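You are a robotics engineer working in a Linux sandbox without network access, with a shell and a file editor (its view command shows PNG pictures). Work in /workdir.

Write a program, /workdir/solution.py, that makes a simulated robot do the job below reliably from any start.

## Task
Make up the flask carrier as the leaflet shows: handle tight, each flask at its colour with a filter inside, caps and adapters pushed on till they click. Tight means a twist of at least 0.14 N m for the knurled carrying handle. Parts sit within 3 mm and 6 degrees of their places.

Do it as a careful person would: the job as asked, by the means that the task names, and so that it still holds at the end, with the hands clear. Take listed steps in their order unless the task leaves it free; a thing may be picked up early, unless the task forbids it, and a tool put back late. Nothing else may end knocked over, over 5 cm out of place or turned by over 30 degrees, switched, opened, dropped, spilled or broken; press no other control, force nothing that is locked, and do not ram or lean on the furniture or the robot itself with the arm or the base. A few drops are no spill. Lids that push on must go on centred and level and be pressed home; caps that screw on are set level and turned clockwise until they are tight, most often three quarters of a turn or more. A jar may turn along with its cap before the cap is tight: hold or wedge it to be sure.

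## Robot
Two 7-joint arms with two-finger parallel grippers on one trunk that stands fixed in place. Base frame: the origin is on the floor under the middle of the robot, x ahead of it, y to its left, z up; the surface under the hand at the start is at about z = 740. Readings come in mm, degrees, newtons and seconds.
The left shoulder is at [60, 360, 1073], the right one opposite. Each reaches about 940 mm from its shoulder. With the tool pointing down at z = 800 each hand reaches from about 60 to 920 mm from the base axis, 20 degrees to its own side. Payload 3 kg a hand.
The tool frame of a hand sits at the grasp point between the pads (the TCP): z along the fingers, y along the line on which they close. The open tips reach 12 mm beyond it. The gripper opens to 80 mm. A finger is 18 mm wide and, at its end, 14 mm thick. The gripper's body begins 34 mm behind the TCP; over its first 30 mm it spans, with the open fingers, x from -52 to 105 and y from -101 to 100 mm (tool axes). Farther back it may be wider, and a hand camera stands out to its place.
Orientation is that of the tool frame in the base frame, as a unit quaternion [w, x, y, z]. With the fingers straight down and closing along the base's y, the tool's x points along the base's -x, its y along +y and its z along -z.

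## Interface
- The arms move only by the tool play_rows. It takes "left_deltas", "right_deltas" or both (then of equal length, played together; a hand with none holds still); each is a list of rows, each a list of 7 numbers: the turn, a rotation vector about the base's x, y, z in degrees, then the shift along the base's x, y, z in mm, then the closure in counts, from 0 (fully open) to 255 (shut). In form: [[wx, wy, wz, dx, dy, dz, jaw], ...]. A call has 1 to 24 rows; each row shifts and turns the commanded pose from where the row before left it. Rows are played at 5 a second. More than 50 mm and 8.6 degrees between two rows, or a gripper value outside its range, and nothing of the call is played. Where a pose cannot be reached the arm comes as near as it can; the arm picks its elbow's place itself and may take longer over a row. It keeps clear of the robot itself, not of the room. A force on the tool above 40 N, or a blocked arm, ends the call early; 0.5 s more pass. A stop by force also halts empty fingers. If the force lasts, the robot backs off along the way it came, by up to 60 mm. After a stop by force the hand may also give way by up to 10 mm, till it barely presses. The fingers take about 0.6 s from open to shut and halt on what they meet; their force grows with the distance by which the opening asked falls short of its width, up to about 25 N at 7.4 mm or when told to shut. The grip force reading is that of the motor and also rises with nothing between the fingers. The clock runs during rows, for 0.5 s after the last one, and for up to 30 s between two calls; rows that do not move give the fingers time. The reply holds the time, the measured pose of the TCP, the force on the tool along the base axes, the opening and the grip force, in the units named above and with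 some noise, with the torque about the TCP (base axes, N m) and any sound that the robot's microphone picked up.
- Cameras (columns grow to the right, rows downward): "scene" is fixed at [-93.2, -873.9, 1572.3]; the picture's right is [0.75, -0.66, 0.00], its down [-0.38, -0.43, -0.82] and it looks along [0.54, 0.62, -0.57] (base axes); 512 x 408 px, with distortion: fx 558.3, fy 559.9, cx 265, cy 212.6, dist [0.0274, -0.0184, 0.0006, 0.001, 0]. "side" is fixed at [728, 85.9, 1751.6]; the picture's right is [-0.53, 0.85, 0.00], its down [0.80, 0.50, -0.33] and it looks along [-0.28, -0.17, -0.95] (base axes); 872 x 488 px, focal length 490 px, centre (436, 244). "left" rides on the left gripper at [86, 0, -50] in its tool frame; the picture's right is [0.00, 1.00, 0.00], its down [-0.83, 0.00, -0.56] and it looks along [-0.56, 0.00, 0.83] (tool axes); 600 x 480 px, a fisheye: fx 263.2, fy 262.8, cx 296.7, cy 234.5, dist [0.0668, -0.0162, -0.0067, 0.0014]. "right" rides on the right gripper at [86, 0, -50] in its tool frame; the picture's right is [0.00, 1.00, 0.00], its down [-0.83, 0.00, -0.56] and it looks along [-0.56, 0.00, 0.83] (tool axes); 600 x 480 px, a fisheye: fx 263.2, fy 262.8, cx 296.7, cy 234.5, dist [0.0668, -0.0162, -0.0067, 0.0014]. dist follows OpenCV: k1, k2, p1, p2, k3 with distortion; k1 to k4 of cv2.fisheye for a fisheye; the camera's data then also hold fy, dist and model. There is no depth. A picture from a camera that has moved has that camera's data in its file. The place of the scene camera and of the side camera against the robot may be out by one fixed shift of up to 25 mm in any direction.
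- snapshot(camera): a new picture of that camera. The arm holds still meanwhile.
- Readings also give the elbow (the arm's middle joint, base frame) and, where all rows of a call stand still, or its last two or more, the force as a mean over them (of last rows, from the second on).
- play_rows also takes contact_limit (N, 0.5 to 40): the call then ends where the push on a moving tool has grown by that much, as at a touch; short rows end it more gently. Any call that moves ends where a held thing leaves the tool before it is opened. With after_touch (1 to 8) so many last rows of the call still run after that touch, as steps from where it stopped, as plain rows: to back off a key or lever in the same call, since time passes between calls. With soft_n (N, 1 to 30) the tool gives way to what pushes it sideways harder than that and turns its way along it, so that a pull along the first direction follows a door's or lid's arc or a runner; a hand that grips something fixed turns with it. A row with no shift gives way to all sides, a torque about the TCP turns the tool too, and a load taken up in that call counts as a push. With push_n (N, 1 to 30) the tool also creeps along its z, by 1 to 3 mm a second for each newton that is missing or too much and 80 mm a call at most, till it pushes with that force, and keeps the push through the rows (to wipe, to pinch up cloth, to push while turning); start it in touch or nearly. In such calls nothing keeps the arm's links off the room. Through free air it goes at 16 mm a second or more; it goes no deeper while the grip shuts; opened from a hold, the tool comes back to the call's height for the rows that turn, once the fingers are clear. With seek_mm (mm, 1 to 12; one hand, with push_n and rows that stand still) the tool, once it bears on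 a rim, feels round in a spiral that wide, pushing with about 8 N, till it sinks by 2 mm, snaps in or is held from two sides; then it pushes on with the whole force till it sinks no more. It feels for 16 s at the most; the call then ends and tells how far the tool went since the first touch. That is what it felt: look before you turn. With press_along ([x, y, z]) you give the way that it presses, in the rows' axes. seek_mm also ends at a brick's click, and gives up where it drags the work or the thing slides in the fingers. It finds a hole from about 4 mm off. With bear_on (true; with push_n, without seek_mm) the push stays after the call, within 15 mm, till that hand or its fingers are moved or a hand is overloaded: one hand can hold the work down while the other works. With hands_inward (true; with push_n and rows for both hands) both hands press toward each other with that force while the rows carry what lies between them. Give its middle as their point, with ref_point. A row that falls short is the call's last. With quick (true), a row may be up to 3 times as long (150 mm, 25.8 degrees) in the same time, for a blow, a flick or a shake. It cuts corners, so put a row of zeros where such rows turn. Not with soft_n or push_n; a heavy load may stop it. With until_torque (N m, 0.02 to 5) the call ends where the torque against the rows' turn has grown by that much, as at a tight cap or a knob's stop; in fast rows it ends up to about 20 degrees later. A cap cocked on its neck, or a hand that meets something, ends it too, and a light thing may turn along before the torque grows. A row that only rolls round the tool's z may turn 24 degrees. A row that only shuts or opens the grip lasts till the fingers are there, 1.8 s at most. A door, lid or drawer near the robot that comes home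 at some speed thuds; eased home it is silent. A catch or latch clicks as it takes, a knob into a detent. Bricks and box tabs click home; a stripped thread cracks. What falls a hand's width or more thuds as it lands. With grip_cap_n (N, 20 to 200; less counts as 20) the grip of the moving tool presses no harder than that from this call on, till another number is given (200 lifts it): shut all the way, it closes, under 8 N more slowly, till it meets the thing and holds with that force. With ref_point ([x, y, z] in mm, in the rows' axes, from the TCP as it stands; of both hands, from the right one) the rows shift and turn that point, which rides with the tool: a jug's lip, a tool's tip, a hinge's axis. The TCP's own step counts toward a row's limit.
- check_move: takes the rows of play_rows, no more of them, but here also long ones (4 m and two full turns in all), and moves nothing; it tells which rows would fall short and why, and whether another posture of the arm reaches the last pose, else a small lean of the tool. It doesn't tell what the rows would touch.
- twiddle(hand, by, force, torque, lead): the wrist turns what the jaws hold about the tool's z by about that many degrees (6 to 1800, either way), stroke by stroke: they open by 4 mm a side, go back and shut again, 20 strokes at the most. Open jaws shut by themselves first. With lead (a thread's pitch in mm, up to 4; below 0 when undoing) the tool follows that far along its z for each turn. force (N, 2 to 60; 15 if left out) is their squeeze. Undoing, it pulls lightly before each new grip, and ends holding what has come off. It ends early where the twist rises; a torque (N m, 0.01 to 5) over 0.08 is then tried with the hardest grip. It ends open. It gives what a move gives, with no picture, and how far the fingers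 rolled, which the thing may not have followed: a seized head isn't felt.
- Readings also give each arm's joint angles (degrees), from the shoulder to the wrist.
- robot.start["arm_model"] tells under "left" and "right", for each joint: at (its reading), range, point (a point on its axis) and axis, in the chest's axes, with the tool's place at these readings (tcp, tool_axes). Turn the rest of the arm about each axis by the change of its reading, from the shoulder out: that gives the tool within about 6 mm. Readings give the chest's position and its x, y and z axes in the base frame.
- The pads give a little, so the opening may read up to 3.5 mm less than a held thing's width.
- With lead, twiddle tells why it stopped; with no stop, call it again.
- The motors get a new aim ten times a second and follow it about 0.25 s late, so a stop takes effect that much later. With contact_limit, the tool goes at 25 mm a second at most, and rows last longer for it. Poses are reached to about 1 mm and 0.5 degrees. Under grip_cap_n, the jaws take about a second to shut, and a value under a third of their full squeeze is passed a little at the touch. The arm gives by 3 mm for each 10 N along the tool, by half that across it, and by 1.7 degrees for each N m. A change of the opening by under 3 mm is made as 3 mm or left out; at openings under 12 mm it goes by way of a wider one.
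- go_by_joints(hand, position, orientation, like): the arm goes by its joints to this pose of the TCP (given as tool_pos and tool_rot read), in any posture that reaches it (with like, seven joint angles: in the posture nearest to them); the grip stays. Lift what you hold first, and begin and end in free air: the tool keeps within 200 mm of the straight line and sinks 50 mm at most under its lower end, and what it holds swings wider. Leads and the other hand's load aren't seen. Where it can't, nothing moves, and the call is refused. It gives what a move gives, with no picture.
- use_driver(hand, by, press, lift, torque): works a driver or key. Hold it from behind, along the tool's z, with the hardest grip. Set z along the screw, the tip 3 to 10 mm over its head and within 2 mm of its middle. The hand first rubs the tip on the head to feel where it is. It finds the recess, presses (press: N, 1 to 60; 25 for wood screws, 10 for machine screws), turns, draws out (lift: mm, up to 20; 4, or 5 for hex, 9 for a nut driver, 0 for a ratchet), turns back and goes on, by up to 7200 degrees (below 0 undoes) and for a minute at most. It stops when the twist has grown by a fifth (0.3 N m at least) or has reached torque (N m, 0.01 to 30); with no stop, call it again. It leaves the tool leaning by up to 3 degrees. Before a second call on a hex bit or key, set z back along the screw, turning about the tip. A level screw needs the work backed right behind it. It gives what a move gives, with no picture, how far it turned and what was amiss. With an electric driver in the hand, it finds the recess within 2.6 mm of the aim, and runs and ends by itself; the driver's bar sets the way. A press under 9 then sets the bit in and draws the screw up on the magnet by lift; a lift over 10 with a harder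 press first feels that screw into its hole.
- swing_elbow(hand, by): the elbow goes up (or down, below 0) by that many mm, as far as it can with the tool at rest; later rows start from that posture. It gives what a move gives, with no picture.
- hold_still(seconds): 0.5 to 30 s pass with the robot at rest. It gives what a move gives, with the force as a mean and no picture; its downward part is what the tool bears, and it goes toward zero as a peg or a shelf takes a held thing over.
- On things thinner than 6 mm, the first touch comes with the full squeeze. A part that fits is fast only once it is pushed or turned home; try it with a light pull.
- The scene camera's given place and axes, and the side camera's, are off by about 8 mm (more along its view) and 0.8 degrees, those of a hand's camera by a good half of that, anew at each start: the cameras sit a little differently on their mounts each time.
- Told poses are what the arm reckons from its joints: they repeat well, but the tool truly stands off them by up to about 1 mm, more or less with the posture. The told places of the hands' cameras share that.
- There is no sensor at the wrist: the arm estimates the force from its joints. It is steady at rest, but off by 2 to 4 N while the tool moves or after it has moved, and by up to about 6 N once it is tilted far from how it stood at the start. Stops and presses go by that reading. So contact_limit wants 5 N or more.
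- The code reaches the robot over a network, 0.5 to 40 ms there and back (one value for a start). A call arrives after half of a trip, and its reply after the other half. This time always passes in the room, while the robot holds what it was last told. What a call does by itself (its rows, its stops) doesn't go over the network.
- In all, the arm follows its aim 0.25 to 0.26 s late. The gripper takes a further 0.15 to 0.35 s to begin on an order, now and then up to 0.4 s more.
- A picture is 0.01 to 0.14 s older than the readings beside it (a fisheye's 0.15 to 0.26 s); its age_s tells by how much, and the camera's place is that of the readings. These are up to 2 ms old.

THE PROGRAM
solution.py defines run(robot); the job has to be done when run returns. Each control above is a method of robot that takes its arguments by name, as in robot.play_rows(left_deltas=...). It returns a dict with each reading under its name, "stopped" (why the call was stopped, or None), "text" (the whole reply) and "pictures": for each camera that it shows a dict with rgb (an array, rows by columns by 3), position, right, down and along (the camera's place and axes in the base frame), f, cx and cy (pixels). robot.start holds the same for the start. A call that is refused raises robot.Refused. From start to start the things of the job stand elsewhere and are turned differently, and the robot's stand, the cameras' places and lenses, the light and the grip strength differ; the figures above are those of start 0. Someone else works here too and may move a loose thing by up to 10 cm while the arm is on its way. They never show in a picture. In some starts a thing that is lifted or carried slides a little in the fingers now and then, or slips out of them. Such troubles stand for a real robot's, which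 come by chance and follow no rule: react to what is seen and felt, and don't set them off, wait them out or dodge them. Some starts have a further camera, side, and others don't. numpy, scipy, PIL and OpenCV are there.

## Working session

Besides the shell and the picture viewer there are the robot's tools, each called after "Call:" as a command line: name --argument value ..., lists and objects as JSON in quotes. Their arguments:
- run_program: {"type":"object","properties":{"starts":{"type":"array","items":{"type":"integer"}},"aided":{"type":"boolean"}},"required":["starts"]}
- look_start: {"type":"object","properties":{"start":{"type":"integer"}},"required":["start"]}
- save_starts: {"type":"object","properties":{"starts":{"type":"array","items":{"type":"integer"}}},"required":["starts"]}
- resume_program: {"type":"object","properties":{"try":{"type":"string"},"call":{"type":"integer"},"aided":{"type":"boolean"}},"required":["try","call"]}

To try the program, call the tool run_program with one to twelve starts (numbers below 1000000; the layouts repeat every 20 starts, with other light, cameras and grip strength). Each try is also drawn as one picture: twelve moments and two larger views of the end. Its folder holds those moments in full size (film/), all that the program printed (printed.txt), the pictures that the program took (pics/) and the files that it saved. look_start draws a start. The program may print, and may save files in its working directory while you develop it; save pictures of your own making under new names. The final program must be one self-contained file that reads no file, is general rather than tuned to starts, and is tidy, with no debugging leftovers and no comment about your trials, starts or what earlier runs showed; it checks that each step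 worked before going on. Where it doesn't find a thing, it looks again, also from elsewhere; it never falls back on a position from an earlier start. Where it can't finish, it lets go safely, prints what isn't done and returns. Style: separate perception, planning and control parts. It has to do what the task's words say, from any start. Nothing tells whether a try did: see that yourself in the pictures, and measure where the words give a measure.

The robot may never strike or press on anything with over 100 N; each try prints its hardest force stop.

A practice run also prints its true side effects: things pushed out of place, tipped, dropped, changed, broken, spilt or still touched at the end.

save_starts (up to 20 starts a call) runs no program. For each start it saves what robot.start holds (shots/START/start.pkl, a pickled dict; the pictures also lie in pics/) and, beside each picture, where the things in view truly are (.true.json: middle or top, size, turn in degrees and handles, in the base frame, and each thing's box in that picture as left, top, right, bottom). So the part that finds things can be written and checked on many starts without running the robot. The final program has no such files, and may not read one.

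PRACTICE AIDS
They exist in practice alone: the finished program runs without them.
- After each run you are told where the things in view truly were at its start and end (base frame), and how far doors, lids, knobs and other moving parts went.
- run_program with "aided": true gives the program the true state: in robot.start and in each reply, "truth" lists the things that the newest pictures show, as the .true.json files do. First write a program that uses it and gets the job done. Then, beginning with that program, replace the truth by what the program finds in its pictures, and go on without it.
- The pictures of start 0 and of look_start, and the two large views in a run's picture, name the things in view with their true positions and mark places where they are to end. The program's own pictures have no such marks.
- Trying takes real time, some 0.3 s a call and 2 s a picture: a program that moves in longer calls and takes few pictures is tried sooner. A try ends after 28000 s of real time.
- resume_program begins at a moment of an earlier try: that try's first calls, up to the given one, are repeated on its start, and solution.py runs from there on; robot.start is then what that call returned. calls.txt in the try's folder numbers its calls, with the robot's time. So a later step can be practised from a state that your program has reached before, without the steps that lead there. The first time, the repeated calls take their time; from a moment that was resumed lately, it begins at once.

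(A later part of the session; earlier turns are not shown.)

Call:
run_program --starts '[300,301,302,303,304,305,306,307,308,309]'

```text
start 300: the program ran to its end; ended at 1381 s after 961 calls; force stops 0; side effects: none; picture: runs/033_start300/film.png
truly, at the start (base frame, mm): flask carrier middle [567.0, 0.0, 758.0], turned 150.0 degrees; red-taped flask middle [657.0, 290.0, 799.0], turned -93.0 degrees; white filter insert middle [445.0, -219.0, 753.0], turned -90.0 degrees; blue-taped flask middle [591.0, 294.0, 799.0], turned -93.0 degrees; white filter insert middle [445.0, -291.0, 753.0], turned -90.0 degrees; yellow-taped flask middle [652.0, 206.0, 799.0], turned -93.0 degrees; white filter insert middle [505.0, -219.0, 753.0], turned -90.0 degrees; green-taped flask middle [586.0, 210.0, 799.0], turned -93.0 degrees; white filter insert middle [491.0, -339.0, 751.0], turned 56.0 degrees; knurled carrying handle middle [662.0, -255.0, 824.0], turned -90.0 degrees; brown rubber cap middle [453.0, 302.0, 769.0], turned -93.0 degrees; angled steel adapter middle [580.0, -213.0, 790.0], turned -90.0 degrees; brown rubber cap middle [448.0, 219.0, 769.0], turned -93.0 degrees; angled steel adapter middle [581.0, -344.0, 751.0], turned -93.0 degrees; brown rubber cap middle [521.0, 298.0, 769.0], turned -93.0 degrees; angled steel adapter middle [642.0, -213.0, 790.0], turned -90.0 degrees
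truly, at the end (base frame, mm): flask carrier middle [567.0, 0.0, 758.0], turned 149.0 degrees; red-taped flask middle [660.0, -55.0, 801.0], turned -169.0 degrees; white filter insert middle [609.0, -23.0, 854.0], turned 15.0 degrees; blue-taped flask middle [609.0, -24.0, 801.0], turned -124.0 degrees; white filter insert middle [660.0, -56.0, 854.0], turned -89.0 degrees; yellow-taped flask middle [526.0, 24.0, 801.0], turned -108.0 degrees; white filter insert middle [527.0, 24.0, 854.0], turned -105.0 degrees; green-taped flask middle [474.0, 55.0, 801.0], turned -113.0 degrees; white filter insert middle [474.0, 55.0, 854.0], turned 157.0 degrees; knurled carrying handle middle [567.0, 0.0, 834.0], turned -75.0 degrees; brown rubber cap middle [526.0, 24.0, 863.0], turned -106.0 degrees; angled steel adapter middle [650.0, -71.0, 911.0], turned 149.0 degrees; brown rubber cap middle [660.0, -55.0, 863.0], turned -122.0 degrees; angled steel adapter middle [517.0, 9.0, 911.0], turned 148.0 degrees; brown rubber cap middle [474.0, 55.0, 863.0], turned -111.0 degrees; angled steel adapter middle [600.0, -39.0, 911.0], turned 150.0 degrees
filter at green: it has shifted in the hand
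adapter at green: the hand touched 4 mm early
adapter at green: it is turned by 4 degrees
The carrier is made up.

start 301: the program ran to its end; ended at 1328 s after 925 calls; force stops 0; side effects: none; picture: runs/033_start301/film.png
truly, at the start (base frame, mm): flask carrier middle [542.0, -44.0, 758.0], turned 0.0 degrees; red-taped flask middle [662.0, 167.0, 799.0], turned -93.0 degrees; white filter insert middle [445.0, -319.0, 753.0], turned -90.0 degrees; blue-taped flask middle [596.0, 171.0, 799.0], turned -93.0 degrees; white filter insert middle [445.0, -391.0, 753.0], turned -90.0 degrees; yellow-taped flask middle [657.0, 84.0, 799.0], turned -93.0 degrees; white filter insert middle [681.0, -268.0, 750.0], turned -111.0 degrees; green-taped flask middle [591.0, 88.0, 799.0], turned -93.0 degrees; white filter insert middle [514.0, -326.0, 753.0], turned -174.0 degrees; knurled carrying handle middle [662.0, -355.0, 824.0], turned -90.0 degrees; brown rubber cap middle [458.0, 180.0, 769.0], turned -93.0 degrees; angled steel adapter middle [604.0, -264.0, 751.0], turned 88.0 degrees; brown rubber cap middle [451.0, 113.0, 769.0], turned 77.0 degrees; angled steel adapter middle [529.0, -401.0, 755.0], turned -134.0 degrees; brown rubber cap middle [524.0, 192.0, 769.0], turned 80.0 degrees; angled steel adapter middle [642.0, -313.0, 790.0], turned -90.0 degrees
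truly, at the end (base frame, mm): flask carrier middle [543.0, -44.0, 758.0], turned 0.0 degrees; red-taped flask middle [434.0, -43.0, 801.0], turned -123.0 degrees; white filter insert middle [435.0, -43.0, 854.0], turned -60.0 degrees; blue-taped flask middle [495.0, -44.0, 801.0], turned -122.0 degrees; white filter insert middle [495.0, -44.0, 854.0], turned -89.0 degrees; yellow-taped flask middle [591.0, -45.0, 801.0], turned 146.0 degrees; white filter insert middle [651.0, -45.0, 854.0], turned -149.0 degrees; green-taped flask middle [651.0, -45.0, 801.0], turned -94.0 degrees; white filter insert middle [591.0, -45.0, 854.0], turned -20.0 degrees; knurled carrying handle middle [543.0, -44.0, 834.0], turned -61.0 degrees; brown rubber cap middle [495.0, -44.0, 863.0], turned -124.0 degrees; angled steel adapter middle [591.0, -27.0, 911.0], turned -1.0 degrees; brown rubber cap middle [591.0, -45.0, 863.0], turned -60.0 degrees; angled steel adapter middle [495.0, -26.0, 911.0], turned -1.0 degrees; brown rubber cap middle [434.0, -43.0, 863.0], turned 53.0 degrees; angled steel adapter middle [434.0, -25.0, 911.0], turned 0.0 degrees
The carrier is made up.

start 302: the program ran to its end; ended at 1620 s after 1100 calls; force stops 0; side effects: none; picture: runs/033_start302/film.png
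truly, at the start (base frame, mm): flask carrier middle [633.0, -36.0, 758.0], turned 28.0 degrees; red-taped flask middle [755.0, 207.0, 799.0], turned -100.0 degrees; white filter insert middle [545.0, -269.0, 753.0], turned -90.0 degrees; blue-taped flask middle [690.0, 219.0, 799.0], turned -100.0 degrees; white filter insert middle [545.0, -341.0, 753.0], turned -90.0 degrees; yellow-taped flask middle [740.0, 125.0, 799.0], turned -100.0 degrees; white filter insert middle [623.0, -239.0, 753.0], turned 100.0 degrees; green-taped flask middle [675.0, 136.0, 799.0], turned -100.0 degrees; white filter insert middle [622.0, -302.0, 753.0], turned -112.0 degrees; knurled carrying handle middle [762.0, -305.0, 824.0], turned -90.0 degrees; brown rubber cap middle [555.0, 244.0, 769.0], turned -100.0 degrees; angled steel adapter middle [722.0, -223.0, 751.0], turned 95.0 degrees; brown rubber cap middle [517.0, 114.0, 767.0], turned 134.0 degrees; angled steel adapter middle [680.0, -347.0, 790.0], turned -90.0 degrees; brown rubber cap middle [625.0, 283.0, 767.0], turned -97.0 degrees; angled steel adapter middle [807.0, -239.0, 749.0], turned -160.0 degrees
truly, at the end (base frame, mm): flask carrier middle [633.0, -36.0, 758.0], turned 28.0 degrees; red-taped flask middle [538.0, -87.0, 801.0], turned -104.0 degrees; white filter insert middle [590.0, -59.0, 854.0], turned -48.0 degrees; blue-taped flask middle [590.0, -59.0, 801.0], turned -103.0 degrees; yellow-taped flask middle [675.0, -15.0, 801.0], turned 166.0 degrees; white filter insert middle [675.0, -15.0, 854.0], turned -85.0 degrees; green-taped flask middle [728.0, 13.0, 801.0], turned -103.0 degrees; white filter insert middle [728.0, 13.0, 854.0], turned -37.0 degrees; knurled carrying handle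 middle [633.0, -36.0, 834.0], turned -62.0 degrees; brown rubber cap middle [590.0, -59.0, 863.0], turned -102.0 degrees; angled steel adapter middle [667.0, 1.0, 911.0], turned 28.0 degrees; brown rubber cap middle [538.0, -87.0, 863.0], turned 114.0 degrees; angled steel adapter middle [529.0, -71.0, 911.0], turned 27.0 degrees; brown rubber cap middle [728.0, 13.0, 863.0], turned -131.0 degrees; angled steel adapter middle [582.0, -43.0, 911.0], turned 27.0 degrees; brown rubber cap middle [675.0, -15.0, 863.0], turned 138.0 degrees
adapter at red: it is not fast yet
adapter at blue: the hand touched 5 mm early
adapter at blue: it has shifted in the hand
adapter at yellow: it has shifted in the hand
adapter at green: it has shifted in the hand
The carrier is made up.

start 303: the program ran to its end; ended at 1253 s after 870 calls; force stops 0; side effects: none; picture: runs/033_start303/film.png
truly, at the start (base frame, mm): flask carrier middle [554.0, -20.0, 758.0], turned 57.0 degrees; red-taped flask middle [743.0, 303.0, 793.0], turned -77.0 degrees; white filter insert middle [454.0, -225.0, 753.0], turned -87.0 degrees; blue-taped flask middle [586.0, 292.0, 799.0], turned -90.0 degrees; white filter insert middle [458.0, -297.0, 753.0], turned -87.0 degrees; yellow-taped flask middle [652.0, 208.0, 799.0], turned -90.0 degrees; white filter insert middle [514.0, -222.0, 753.0], turned -87.0 degrees; green-taped flask middle [586.0, 208.0, 799.0], turned -90.0 degrees; white filter insert middle [534.0, -277.0, 753.0], turned 20.0 degrees; knurled carrying handle middle [673.0, -249.0, 824.0], turned -87.0 degrees; brown rubber cap middle [448.0, 292.0, 769.0], turned -90.0 degrees; angled steel adapter middle [589.0, -212.0, 790.0], turned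 -87.0 degrees; brown rubber cap middle [419.0, 226.0, 769.0], turned -89.0 degrees; angled steel adapter middle [597.0, -347.0, 749.0], turned -118.0 degrees; brown rubber cap middle [520.0, 343.0, 767.0], turned -75.0 degrees; angled steel adapter middle [651.0, -208.0, 790.0], turned -87.0 degrees
truly, at the end (base frame, mm): flask carrier middle [554.0, -20.0, 758.0], turned 57.0 degrees; red-taped flask middle [496.0, -111.0, 801.0], turned -155.0 degrees; white filter insert middle [529.0, -61.0, 854.0], turned -103.0 degrees; blue-taped flask middle [529.0, -61.0, 801.0], turned -73.0 degrees; white filter insert middle [496.0, -111.0, 854.0], turned -75.0 degrees; yellow-taped flask middle [580.0, 20.0, 801.0], turned 177.0 degrees; white filter insert middle [614.0, 70.0, 854.0], turned -30.0 degrees; green-taped flask middle [614.0, 70.0, 801.0], turned -168.0 degrees; white filter insert middle [580.0, 20.0, 854.0], turned -26.0 degrees; knurled carrying handle middle [554.0, -20.0, 834.0], turned -62.0 degrees; brown rubber cap middle [580.0, 20.0, 863.0], turned 177.0 degrees; angled steel adapter middle [481.0, -101.0, 911.0], turned 57.0 degrees; brown rubber cap middle [496.0, -111.0, 863.0], turned -121.0 degrees; angled steel adapter middle [599.0, 81.0, 911.0], turned 55.0 degrees; brown rubber cap middle [614.0, 70.0, 863.0], turned -167.0 degrees; angled steel adapter middle [565.0, 30.0, 911.0], turned 58.0 degrees
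filter at yellow: the fingers shut to 0 mm
adapter at blue: it has shifted in the hand
The carrier is made up.

start 304: the program ran to its end; ended at 1256 s after 889 calls; force stops 0; side effects: none; picture: runs/033_start304/film.png
truly, at the start (base frame, mm): flask carrier middle [546.0, 7.0, 758.0], turned 7.0 degrees; red-taped flask middle [664.0, 328.0, 799.0], turned -91.0 degrees; white filter insert middle [440.0, -165.0, 753.0], turned -93.0 degrees; blue-taped flask middle [598.0, 329.0, 799.0], turned -91.0 degrees; white filter insert middle [436.0, -237.0, 753.0], turned -93.0 degrees; yellow-taped flask middle [662.0, 244.0, 799.0], turned -91.0 degrees; white filter insert middle [493.0, -124.0, 752.0], turned 31.0 degrees; green-taped flask middle [596.0, 245.0, 799.0], turned -91.0 degrees; white filter insert middle [491.0, -288.0, 751.0], turned 26.0 degrees; knurled carrying handle middle [655.0, -213.0, 824.0], turned -93.0 degrees; brown rubber cap middle [460.0, 331.0, 769.0], turned -91.0 degrees; angled steel adapter middle [576.0, -167.0, 790.0], turned -93.0 degrees; brown rubber cap middle [458.0, 247.0, 769.0], turned -91.0 degrees; angled steel adapter middle [571.0, -251.0, 790.0], turned -93.0 degrees; brown rubber cap middle [528.0, 330.0, 769.0], turned -91.0 degrees; angled steel adapter middle [638.0, -170.0, 790.0], turned -93.0 degrees
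truly, at the end (base frame, mm): flask carrier middle [546.0, 6.0, 758.0], turned 7.0 degrees; red-taped flask middle [439.0, -7.0, 801.0], turned -129.0 degrees; white filter insert middle [498.0, 2.0, 854.0], turned -86.0 degrees; blue-taped flask middle [498.0, 1.0, 801.0], turned -129.0 degrees; white filter insert middle [438.0, -7.0, 854.0], turned -69.0 degrees; yellow-taped flask middle [594.0, 11.0, 801.0], turned 124.0 degrees; white filter insert middle [594.0, 11.0, 854.0], turned 99.0 degrees; green-taped flask middle [654.0, 19.0, 801.0], turned -114.0 degrees; white filter insert middle [654.0, 19.0, 854.0], turned -10.0 degrees; knurled carrying handle middle [546.0, 6.0, 834.0], turned -68.0 degrees; brown rubber cap middle [654.0, 19.0, 863.0], turned -100.0 degrees; angled steel adapter middle [436.0, 11.0, 911.0], turned 7.0 degrees; brown rubber cap middle [438.0, -7.0, 863.0], turned -113.0 degrees; angled steel adapter middle [496.0, 19.0, 911.0], turned 7.0 degrees; brown rubber cap middle [594.0, 11.0, 863.0], turned 110.0 degrees; angled steel adapter middle [592.0, 29.0, 911.0], turned 7.0 degrees
cap at green: the part slipped out of the hand
adapter at yellow: it is not fast yet
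The carrier is made up.

start 305: the program ran to its end; ended at 1397 s after 976 calls; force stops 2, the hardest at 40 N; side effects: none; picture: runs/033_start305/film.png
truly, at the start (base frame, mm): flask carrier middle [662.0, 105.0, 758.0], turned 24.0 degrees; red-taped flask middle [754.0, 337.0, 799.0], turned -88.0 degrees; white filter insert middle [545.0, -169.0, 753.0], turned -90.0 degrees; blue-taped flask middle [688.0, 336.0, 799.0], turned -88.0 degrees; white filter insert middle [545.0, -240.0, 753.0], turned -90.0 degrees; yellow-taped flask middle [757.0, 253.0, 799.0], turned -88.0 degrees; white filter insert middle [598.0, -208.0, 753.0], turned 180.0 degrees; green-taped flask middle [691.0, 252.0, 799.0], turned -88.0 degrees; white filter insert middle [677.0, -289.0, 751.0], turned -30.0 degrees; knurled carrying handle middle [798.0, -188.0, 751.0], turned -19.0 degrees; brown rubber cap middle [550.0, 332.0, 769.0], turned -88.0 degrees; angled steel adapter middle [680.0, -163.0, 790.0], turned -90.0 degrees; brown rubber cap middle [553.0, 248.0, 769.0], turned -88.0 degrees; angled steel adapter middle [680.0, -247.0, 790.0], turned -90.0 degrees; brown rubber cap middle [618.0, 334.0, 769.0], turned -88.0 degrees; angled steel adapter middle [742.0, -163.0, 790.0], turned -90.0 degrees
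truly, at the end (base frame, mm): flask carrier middle [662.0, 105.0, 758.0], turned 24.0 degrees; red-taped flask middle [564.0, 60.0, 801.0], turned -109.0 degrees; blue-taped flask middle [619.0, 85.0, 801.0], turned -110.0 degrees; white filter insert middle [706.0, 124.0, 854.0], turned -170.0 degrees; yellow-taped flask middle [706.0, 124.0, 801.0], turned 159.0 degrees; white filter insert middle [564.0, 60.0, 854.0], turned -155.0 degrees; green-taped flask middle [761.0, 148.0, 801.0], turned -109.0 degrees; white filter insert middle [761.0, 149.0, 854.0], turned -52.0 degrees; knurled carrying handle middle [662.0, 105.0, 834.0], turned 51.0 degrees; brown rubber cap middle [761.0, 148.0, 863.0], turned -95.0 degrees; angled steel adapter middle [612.0, 102.0, 911.0], turned 23.0 degrees; brown rubber cap middle [706.0, 124.0, 863.0], turned 144.0 degrees; angled steel adapter middle [557.0, 77.0, 911.0], turned 23.0 degrees; brown rubber cap middle [564.0, 60.0, 863.0], turned -109.0 degrees; angled steel adapter middle [699.0, 140.0, 911.0], turned 22.0 degrees; brown rubber cap middle [619.0, 85.0, 863.0], turned -96.0 degrees
The carrier is made up.

start 306: the program ran to its end; ended at 1227 s after 850 calls; force stops 0; side effects: none; picture: runs/033_start306/film.png
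truly, at the start (base frame, mm): flask carrier middle [545.0, -63.0, 758.0], turned -153.0 degrees; red-taped flask middle [735.0, 203.0, 793.0], turned -160.0 degrees; white filter insert middle [445.0, -319.0, 753.0], turned -90.0 degrees; blue-taped flask middle [585.0, 183.0, 799.0], turned -90.0 degrees; white filter insert middle [445.0, -391.0, 753.0], turned -90.0 degrees; yellow-taped flask middle [651.0, 99.0, 799.0], turned -90.0 degrees; white filter insert middle [590.0, -439.0, 751.0], turned -60.0 degrees; green-taped flask middle [585.0, 99.0, 799.0], turned -90.0 degrees; white filter insert middle [505.0, -391.0, 753.0], turned -90.0 degrees; knurled carrying handle middle [662.0, -355.0, 824.0], turned -90.0 degrees; brown rubber cap middle [447.0, 183.0, 769.0], turned -90.0 degrees; angled steel adapter middle [555.0, -273.0, 752.0], turned 100.0 degrees; brown rubber cap middle [447.0, 99.0, 769.0], turned -90.0 degrees; angled steel adapter middle [580.0, -397.0, 790.0], turned -90.0 degrees; brown rubber cap middle [515.0, 183.0, 769.0], turned -90.0 degrees; angled steel adapter middle [642.0, -313.0, 790.0], turned -90.0 degrees
truly, at the end (base frame, mm): flask carrier middle [545.0, -63.0, 758.0], turned -153.0 degrees; red-taped flask middle [641.0, -13.0, 801.0], turned -162.0 degrees; white filter insert middle [640.0, -13.0, 854.0], turned -33.0 degrees; blue-taped flask middle [588.0, -41.0, 801.0], turned 178.0 degrees; white filter insert middle [589.0, -42.0, 854.0], turned 72.0 degrees; yellow-taped flask middle [503.0, -85.0, 801.0], turned -92.0 degrees; white filter insert middle [450.0, -113.0, 854.0], turned 42.0 degrees; green-taped flask middle [450.0, -113.0, 801.0], turned -107.0 degrees; white filter insert middle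 [503.0, -85.0, 854.0], turned -58.0 degrees; knurled carrying handle middle [545.0, -63.0, 834.0], turned -62.0 degrees; brown rubber cap middle [450.0, -113.0, 863.0], turned -123.0 degrees; angled steel adapter middle [512.0, -101.0, 911.0], turned -150.0 degrees; brown rubber cap middle [588.0, -41.0, 863.0], turned -167.0 degrees; angled steel adapter middle [649.0, -29.0, 911.0], turned -153.0 degrees; brown rubber cap middle [503.0, -85.0, 863.0], turned -107.0 degrees; angled steel adapter middle [597.0, -57.0, 911.0], turned -152.0 degrees
filter at blue: it is no longer where it was seen
The carrier is made up.

start 307: the program ran to its end; ended at 1468 s after 972 calls; force stops 0; side effects: none; picture: runs/033_start307/film.png
truly, at the start (base frame, mm): flask carrier middle [544.0, 63.0, 758.0], turned -70.0 degrees; red-taped flask middle [652.0, 342.0, 799.0], turned -90.0 degrees; white filter insert middle [441.0, -168.0, 753.0], turned -94.0 degrees; blue-taped flask middle [586.0, 342.0, 799.0], turned -90.0 degrees; white filter insert middle [436.0, -239.0, 753.0], turned -94.0 degrees; yellow-taped flask middle [652.0, 258.0, 799.0], turned -90.0 degrees; white filter insert middle [501.0, -172.0, 753.0], turned -94.0 degrees; green-taped flask middle [586.0, 258.0, 799.0], turned -90.0 degrees; white filter insert middle [498.0, -272.0, 753.0], turned 56.0 degrees; knurled carrying handle middle [655.0, -218.0, 824.0], turned -94.0 degrees; brown rubber cap middle [448.0, 342.0, 769.0], turned -90.0 degrees; angled steel adapter middle [576.0, -171.0, 790.0], turned -94.0 degrees; brown rubber cap middle [399.0, 234.0, 767.0], turned -153.0 degrees; angled steel adapter middle [571.0, -255.0, 790.0], turned -94.0 degrees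; brown rubber cap middle [516.0, 342.0, 769.0], turned -90.0 degrees; angled steel adapter middle [681.0, -154.0, 749.0], turned 54.0 degrees
truly, at the end (base frame, mm): flask carrier middle [544.0, 63.0, 758.0], turned -70.0 degrees; red-taped flask middle [506.0, 165.0, 801.0], turned -118.0 degrees; white filter insert middle [528.0, 108.0, 854.0], turned -72.0 degrees; blue-taped flask middle [527.0, 108.0, 801.0], turned -101.0 degrees; white filter insert middle [506.0, 165.0, 854.0], turned -59.0 degrees; yellow-taped flask middle [561.0, 19.0, 801.0], turned 77.0 degrees; white filter insert middle [581.0, -38.0, 854.0], turned -103.0 degrees; green-taped flask middle [582.0, -38.0, 801.0], turned -103.0 degrees; white filter insert middle [561.0, 19.0, 854.0], turned 118.0 degrees; knurled carrying handle middle [544.0, 63.0, 834.0], turned -70.0 degrees; brown rubber cap middle [506.0, 165.0, 863.0], turned -115.0 degrees; angled steel adapter middle [544.0, 114.0, 911.0], turned -69.0 degrees; brown rubber cap middle [561.0, 19.0, 863.0], turned -148.0 degrees; angled steel adapter middle [523.0, 171.0, 911.0], turned -71.0 degrees; brown rubber cap middle [527.0, 108.0, 863.0], turned -114.0 degrees; angled steel adapter middle [599.0, -33.0, 911.0], turned -70.0 degrees
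yellow flask at yellow: it has shifted in the hand
green flask at green: it has shifted in the hand
adapter at blue: it is turned by -5 degrees
adapter at green: the part slipped out of the hand
The carrier is made up.

start 308: the program ran to its end; ended at 1474 s after 971 calls; force stops 0; side effects: none; picture: runs/033_start308/film.png
truly, at the start (base frame, mm): flask carrier middle [654.0, 8.0, 758.0], turned -41.0 degrees; red-taped flask middle [816.0, 284.0, 793.0], turned 19.0 degrees; white filter insert middle [545.0, -169.0, 753.0], turned -90.0 degrees; blue-taped flask middle [686.0, 342.0, 799.0], turned -90.0 degrees; white filter insert middle [545.0, -240.0, 753.0], turned -90.0 degrees; yellow-taped flask middle [752.0, 258.0, 799.0], turned -90.0 degrees; white filter insert middle [605.0, -169.0, 753.0], turned -90.0 degrees; green-taped flask middle [686.0, 258.0, 799.0], turned -90.0 degrees; white filter insert middle [567.0, -291.0, 750.0], turned -41.0 degrees; knurled carrying handle middle [762.0, -205.0, 824.0], turned -90.0 degrees; brown rubber cap middle [548.0, 342.0, 769.0], turned -90.0 degrees; angled steel adapter middle [680.0, -163.0, 790.0], turned -90.0 degrees; brown rubber cap middle [548.0, 234.0, 769.0], turned -22.0 degrees; angled steel adapter middle [680.0, -247.0, 790.0], turned -90.0 degrees; brown rubber cap middle [616.0, 342.0, 769.0], turned -90.0 degrees; angled steel adapter middle [778.0, -155.0, 751.0], turned -136.0 degrees
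truly, at the end (base frame, mm): flask carrier middle [654.0, 8.0, 758.0], turned -41.0 degrees; red-taped flask middle [573.0, 78.0, 801.0], turned -7.0 degrees; white filter insert middle [573.0, 78.0, 854.0], turned -72.0 degrees; blue-taped flask middle [618.0, 39.0, 801.0], turned -86.0 degrees; white filter insert middle [691.0, -23.0, 854.0], turned 34.0 degrees; yellow-taped flask middle [691.0, -23.0, 801.0], turned -117.0 degrees; white filter insert middle [617.0, 38.0, 854.0], turned -54.0 degrees; green-taped flask middle [736.0, -63.0, 801.0], turned 87.0 degrees; white filter insert middle [736.0, -63.0, 854.0], turned -114.0 degrees; knurled carrying handle middle [654.0, 8.0, 834.0], turned -70.0 degrees; brown rubber cap middle [618.0, 39.0, 863.0], turned -101.0 degrees; angled steel adapter middle [629.0, 52.0, 911.0], turned -40.0 degrees; brown rubber cap middle [573.0, 78.0, 863.0], turned -34.0 degrees; angled steel adapter middle [584.0, 92.0, 911.0], turned -41.0 degrees; brown rubber cap middle [691.0, -23.0, 863.0], turned 64.0 degrees; angled steel adapter middle [747.0, -49.0, 911.0], turned -39.0 degrees
yellow flask at yellow: the carrier had to be sought anew
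filter at blue: the fingers shut to 0 mm
The carrier is made up.

start 309: the program ran to its end; ended at 1231 s after 845 calls; force stops 0; side effects: none; picture: runs/033_start309/film.png
truly, at the start (base frame, mm): flask carrier middle [525.0, -67.0, 758.0], turned 9.0 degrees; red-taped flask middle [652.0, 292.0, 799.0], turned -90.0 degrees; white filter insert middle [439.0, -223.0, 753.0], turned -85.0 degrees; blue-taped flask middle [586.0, 292.0, 799.0], turned -90.0 degrees; white filter insert middle [445.0, -294.0, 753.0], turned -85.0 degrees; yellow-taped flask middle [652.0, 208.0, 799.0], turned -90.0 degrees; white filter insert middle [498.0, -217.0, 753.0], turned -85.0 degrees; green-taped flask middle [586.0, 208.0, 799.0], turned -90.0 degrees; white filter insert middle [511.0, -313.0, 753.0], turned 122.0 degrees; knurled carrying handle middle [658.0, -239.0, 824.0], turned -85.0 degrees; brown rubber cap middle [448.0, 292.0, 769.0], turned -90.0 degrees; angled steel adapter middle [573.0, -204.0, 790.0], turned -85.0 degrees; brown rubber cap middle [429.0, 189.0, 769.0], turned -14.0 degrees; angled steel adapter middle [578.0, -325.0, 753.0], turned -81.0 degrees; brown rubber cap middle [517.0, 348.0, 766.0], turned 56.0 degrees; angled steel adapter middle [635.0, -199.0, 790.0], turned -85.0 degrees
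truly, at the end (base frame, mm): flask carrier middle [525.0, -67.0, 758.0], turned 9.0 degrees; red-taped flask middle [419.0, -84.0, 801.0], turned -125.0 degrees; white filter insert middle [572.0, -59.0, 854.0], turned -165.0 degrees; blue-taped flask middle [478.0, -75.0, 801.0], turned -111.0 degrees; white filter insert middle [418.0, -85.0, 854.0], turned -59.0 degrees; yellow-taped flask middle [572.0, -59.0, 801.0], turned 129.0 degrees; white filter insert middle [631.0, -50.0, 854.0], turned -66.0 degrees; green-taped flask middle [631.0, -51.0, 801.0], turned -114.0 degrees; white filter insert middle [478.0, -76.0, 854.0], turned 147.0 degrees; knurled carrying handle middle [525.0, -67.0, 834.0], turned -67.0 degrees; brown rubber cap middle [572.0, -59.0, 863.0], turned 129.0 degrees; angled steel adapter middle [416.0, -67.0, 911.0], turned 10.0 degrees; brown rubber cap middle [478.0, -75.0, 863.0], turned -36.0 degrees; angled steel adapter middle [628.0, -33.0, 911.0], turned 12.0 degrees; brown rubber cap middle [631.0, -51.0, 863.0], turned 20.0 degrees; angled steel adapter middle [569.0, -41.0, 911.0], turned 10.0 degrees
filter at blue: the hand touched 10 mm early
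The carrier is made up.
```

View /workdir/runs/033_start305/film.png

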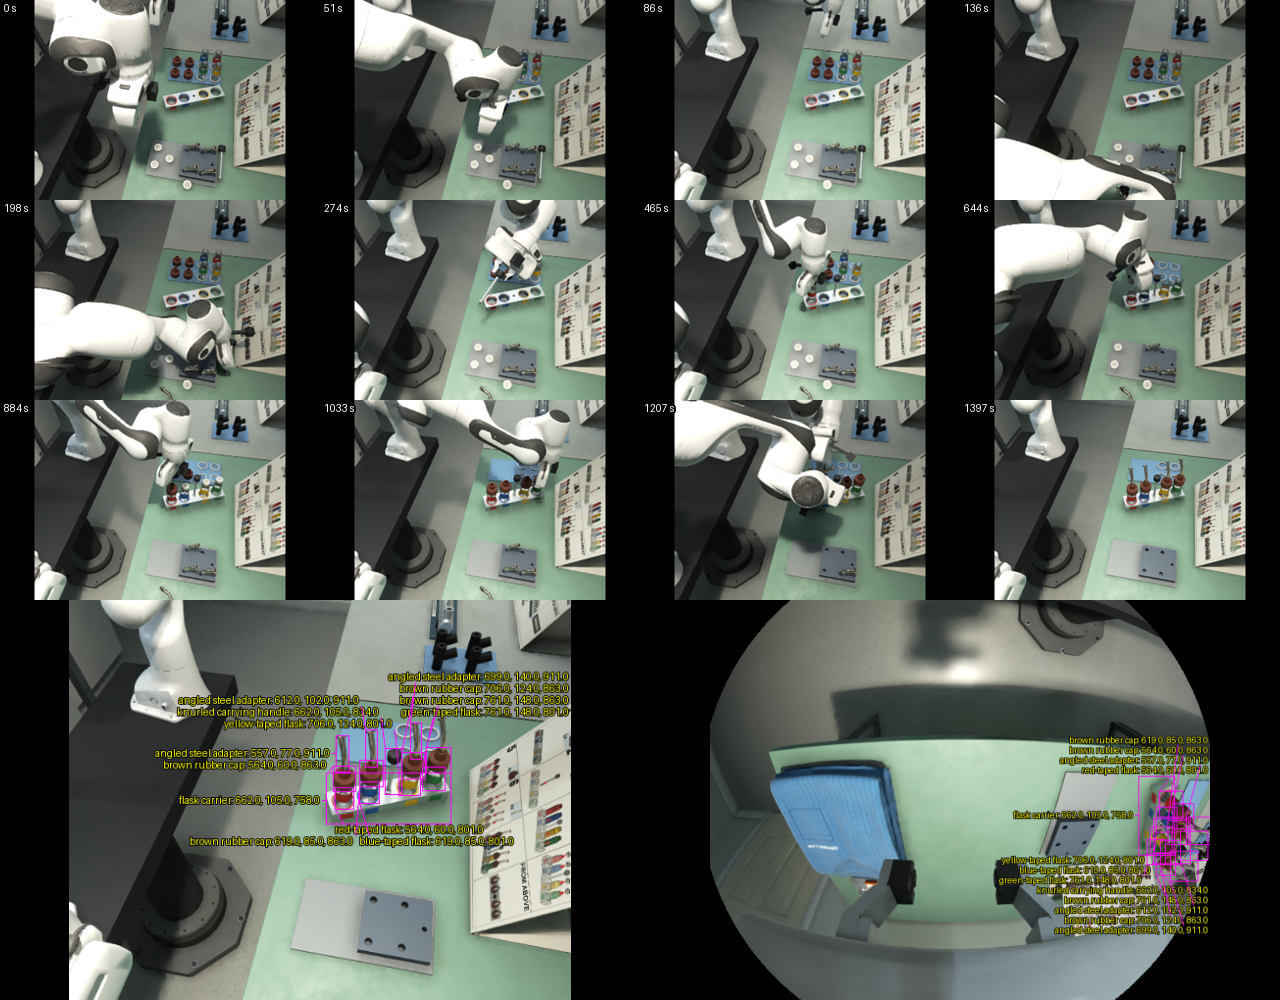

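```bash
cd /workdir && ls runs/033_start305 && cat runs/033_start305/printed.txt | tail; grep -n -i "force\|stop" runs/033_start305/calls.txt | head -20; df -h /workdir | tail -1
```

```text
calls.txt
film
film.png
pics
printed.txt
solution.py
The carrier is made up.
/dev/vda        252G  6.1G   76G   8% /
```

```bash
cd /workdir && head -5 runs/033_start305/calls.txt; awk '{print $3,$4}' runs/033_start305/calls.txt | sort | uniq -c | sort -rn | head -5; grep -n "twiddle\|until" runs/033_start305/calls.txt | head; cat src/f_control.py
```

```text
1 0.2 s check_move
2 2.7 s play_rows
3 2.7 s check_move
4 4.6 s play_rows
5 4.6 s snapshot
    740 s play_rows
    134 s snapshot
     99 s check_move
      3 s twiddle
180:180 346.2 s twiddle
181:181 392.5 s twiddle
197:197 419.1 s twiddle
# ======================================================================================
# Control
# ======================================================================================

STILL = np.zeros(6)  # a row that does not move
GIVE = 0.3  # mm by which the arm gives along the tool for each newton
TIGHT = 0.14  # N m
PINCH = 4.0  # mm by which the fingers are asked to close on a soft part; more would make it too oval to go on
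PROBES = np.diff(np.vstack([0 * X] + [radius * spokes(Z, radius, 1.6) for radius in (1.5, 3.0, 4.5)]), axis=0)


class Setback(Exception):
    """A move or a step did not end as planned."""


class NoWay(Setback):
    """There is no clear way along which an arm gets to a pose."""


class Slip(Setback):
    """A part has slipped out of the hand."""


class Bump(Setback):
    """A move was stopped because the hand ran into something."""


class Link:
    """The robot, with its newest readings."""

    def __init__(self, robot):
        self.robot, self.readings = robot, robot.start

    def call(self, control, **arguments):
        try:
            self.readings = getattr(self.robot, control)(**arguments)
        except self.robot.Refused as refusal:
            raise Setback(f"the robot refused {control}: {refusal}") from refusal
        return self.readings["stopped"]


def rows_along(start, poses, stride):
    """Rows of turn and shift that lead from one pose through others, gently at both ends."""
    path = np.array([start, *poses])
    places, turns = path[:, :3, 3], Rotation.from_matrix(path[:, :3, :3])
    efforts = np.maximum(np.linalg.norm(np.diff(places, axis=0), axis=1) / stride,
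                         np.degrees((turns[1:] * turns[:-1].inv()).magnitude()) / 7.5)
    marks = np.cumsum([0, *(efforts + 1e-6)])
    paces = np.ones(int(np.ceil(marks[-1] + 1.2)) if marks[-1] > 0.2 else 1)
    paces[[0, -1]] = 0.4
    stations = np.minimum(np.cumsum([0, *paces]) / paces.sum() * marks[-1], marks[-1])
    places = np.column_stack([np.interp(stations, marks, column) for column in places.T])
    turns = Slerp(marks, turns)(stations)
    return list(np.hstack([(turns[1:] * turns[:-1].inv()).as_rotvec(degrees=True), np.diff(places, axis=0)]))


class Arm:
    """One arm with its hand and its camera. While it holds a part, held is that part's pose in the tool frame."""

    def __init__(self, link, side):
        start = link.readings
        self.link, self.side = link, side
        self.reach = Reach(start["arm_model"][side], np.array(start["chest position"]))
        self.camera = Camera(start["pictures"][side])
        self.jaw, self.easy_posture = 0, self.reading("joint angles").tolist()
        self.part = self.grip = self.held = None

    def reading(self, name):
        return np.array(self.link.readings[f"{self.side}_{name}"], float)

    @property
    def pose(self):
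        return pose(self.reading("tool_pos"), Rotation.from_quat(np.roll(self.reading("tool_rot"), -1)).as_matrix())

    @property
    def opening(self):
        return float(self.reading("gripper_width"))

    @property
    def slack(self):
        """Whether the fingers have got to an opening at which they should bear on a part, and feel nothing."""
        return self.jaw < 255 and self.reading("finger_force") < 1.5

    def look(self):
        picture = self.link.robot.snapshot(camera=self.side)["pictures"][self.side]
        return View(self.camera, picture, self.pose, self.opening)

    def play(self, steps, **options):
        """Plays rows of turn and shift, and keeps track of the part in the hand. Gives why they were stopped, or None."""
        for first in range(0, len(steps), 24):
            rows = [[*map(float, step), self.jaw] for step in steps[first:first + 24]]
            stopped = self.link.call("play_rows", **{self.side + "_deltas": rows}, **options)
            if self.part:
                self.part.pose = self.pose @ self.held
                if stopped:
                    self.link.call("hold_still", seconds=0.8)
                if self.slack:
                    self.shut()
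                if self.opening < 0.5 * self.grip.width:
                    self.part = None
                    raise Slip("the part slipped out of the hand")
            if stopped:
                return stopped
        return None

    def can_follow(self, legs):
        """Whether the robot reckons that the arm, as it stands now, gets along these legs."""
        path = [self.pose] + [T for leg in legs for T in leg[::-1 - len(leg) // 20][::-1]]
        rows = [[*map(float, (*rotation_vector(B[:3, :3] @ A[:3, :3].T), *(B - A)[:3, 3])), self.jaw]
                for A, B in zip(path, path[1:])]
        return f"{self.side} hand would fall short" not in self.link.robot.check_move(**{self.side + "_deltas": rows})

    def unwind(self, end):
        """Rises to the height of a pose in free air, and goes there by its joints, into an easy posture."""
        self.play(rows_along(self.pose, [shifted(self.pose, (end[2, 3] - self.pose[2, 3]) * Z)], 35.0) + [STILL])
        self.link.call("go_by_joints", hand=self.side, position=end[:3, 3].tolist(), like=self.easy_posture,
                       orientation=np.roll(Rotation.from_matrix(end[:3, :3]).as_quat(), 1).tolist())
        self.play([STILL])

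    def follow(self, legs, stride=45.0):
        """Goes along legs, each a list of poses, and makes sure that the last pose is reached."""
        stride, start, end, steps = min(stride, 35.0) if self.part else stride, self.pose, legs[-1][-1], []
        for leg in legs:
            if not close(start, leg[-1], 0.2, 0.1):
                steps += rows_along(start, leg, stride)
                start = leg[-1]
        stopped = self.play(steps + [STILL])
        if not stopped and not close(self.pose, end, 3, 1.5):
            stopped = self.play(rows_along(self.pose, [end], 15.0) + [STILL])
        if stopped and "left the tool" not in stopped:
            raise Bump(f"the {self.side} hand ran into something")
        if stopped or not close(self.pose, end, 3, 1.5):
            raise Setback(f"the {self.side} arm did not get there: {stopped or 'it fell short'}")

    def move(self, end, stride=25.0):
        self.follow([[end]], stride)

    def settle(self, end):
        """Goes to a pose close by, as exactly as the arm can."""
        for _ in range(3):
            if not close(self.pose, end, 0.45, 0.25):
                self.move(end, 15.0)

    def creep(self, end):
        """Goes slowly to a pose, or till the hand touches something. Gives by how much it falls short."""
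        way = unit(end[:3, 3] - self.pose[:3, 3])
        self.play(rows_along(self.pose, [end], 8.0) + [STILL], contact_limit=8.0)
        return (end[:3, 3] - self.pose[:3, 3]) @ way

    def set_jaws(self, opening):
        """Asks for an opening; the fingers follow during the next rows."""
        self.jaw = int(round(255 * (1 - min(opening, 80.0) / 80)))

    def shut(self, opening=0.0):
        """Shuts the fingers to an opening, and all the way if they feel nothing there."""
        self.set_jaws(opening)
        if self.play([STILL] * 3):
            self.play([STILL] * 3)
        if self.slack:
            self.shut()

    def let_go(self, opening):
        self.part = None
        self.set_jaws(opening)
        self.play([STILL] * 3)

    def take(self, part, grasp):
        """From the standoff, goes round a part and shuts the fingers on it."""
        standoff = backed(grasp.tool, STANDOFF)
        self.set_jaws(grasp.opening)
        self.move(standoff)
        self.move(backed(grasp.tool, 28.0))
        self.settle(backed(grasp.tool, 28.0))
        short = self.creep(grasp.tool)
        end = backed(grasp.tool, short) if short > 1.2 else grasp.tool
        if short < 2.5:
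            self.move(end)
            self.shut(grasp.grip.width - PINCH if part.kind.soft else 0.0)
            if (-9.0 if part.kind.soft else -5.0) < self.opening - grasp.grip.width < 3.5:
                self.part, self.grip, self.held = part, grasp.grip, inverse(end) @ part.pose
                return
        found = f"the fingers shut to {self.opening:.0f} mm" if short < 2.5 else f"the hand touched {short:.0f} mm early"
        self.let_go(grasp.opening)
        self.move(standoff)
        raise Setback(found)

    def slide(self, tool, steps):
        """From the standoff, sets the shut fingertips on a part and slides it by some level steps. Gives how far it went."""
        self.move(backed(tool, STANDOFF))
        self.move(backed(tool, 14.0))
        self.creep(tool)
        on_top, start = self.creep(shifted(self.pose, -9 * Z)) > 1, self.pose
        for first in range(0, len(steps), 3):
            rows = [STILL] * 2 + [np.array([0, 0, 0, *step / 2]) for step in steps[first:first + 3] for _ in range(2)]
            on_top = on_top and not self.play(rows, push_n=8.0, press_along=[0, 0, -1], contact_limit=18.0)
            on_top = on_top and self.pose[2, 3] > tool[2, 3] - 11
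        way = (self.pose - start)[:3, 3] * (1, 1, 0)
        self.move(shifted(self.pose, 8 * Z), 8.0)
        self.move(backed(self.pose, STANDOFF))
        return way

    def feel(self, *shifts):
        """Goes by some small shifts. Gives the upward force on the tool there."""
        self.play([np.array([0, 0, 0, *shift]) for shift in shifts] + [STILL, STILL])
        return self.reading("mean force")[2]

    def lower(self, depth, entry, lowest, force):
        """Feeds the held part step by step toward its seat, which lies so deep below.

        It ends where the part is as low as asked or bears with the force asked. Where the part fails to enter, it is
        lifted and tried at spots ever farther round. Gives the height over the seat, whether the part clicked
        there, and the load, which is then taken off again.
        """
        seat, clicked, probes = self.pose[2, 3] - depth, False, list(PROBES)
        unloaded, load = self.feel(-1.5 * Z), 0.0
        for _ in range(60 + len(probes)):
            height = self.pose[2, 3] - seat
            entering = height > entry - 4
            bears = load > min(force, 8.0 if entering else 14.0 if clicked else force)
            if height < lowest + 0.4 or (bears and not (entering and probes)):
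                break
            if bears:
                lift = GIVE * load + 2
                load = self.feel(lift * Z, 0 * Z, probes.pop(0), 0 * Z, -lift / 2 * Z, -lift / 2 * Z) - unloaded
            else:
                step = 1.2 if load > 7 or height < max(lowest, 0) + 4 else 2.0 if entering or load > 4 else 3.5
                load = self.feel(-min(step, height - lowest) * Z) - unloaded
            clicked |= "snap" in self.link.readings.get("heard", "") and self.pose[2, 3] - seat < 8
        if load > 3:
            self.feel(GIVE * (load - 2) * Z)
        return height, clicked, load

    def twist_felt(self, count, enough=np.inf):
        """The torque about the vertical during some small clockwise turns, which end early once it is high enough."""
        readings = []
        while len(readings) < 3 or (len(readings) < count and np.mean(readings[-3:]) < enough):
            self.play([np.array([0, 0, -1.2, 0, 0, 0]), STILL])
            readings.append(self.reading("torque")[2])
        return np.mean(readings[-4:])

    def screw_down(self):
        """Turns the held handle clockwise till it bears well over the twist that counts as tight. True if it does."""
        opening, self.part = self.grip.width + 12, None
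        for _ in range(4):
            if self.link.call("twiddle", hand=self.side, by=900, force=20, torque=0.2, lead=1.5):
                idle = self.twist_felt(5)
                self.shut()
                borne = self.twist_felt(8, idle + 2 * TIGHT) - idle
                self.let_go(opening)
                if borne > 1.5 * TIGHT:
                    return True
        return False
```

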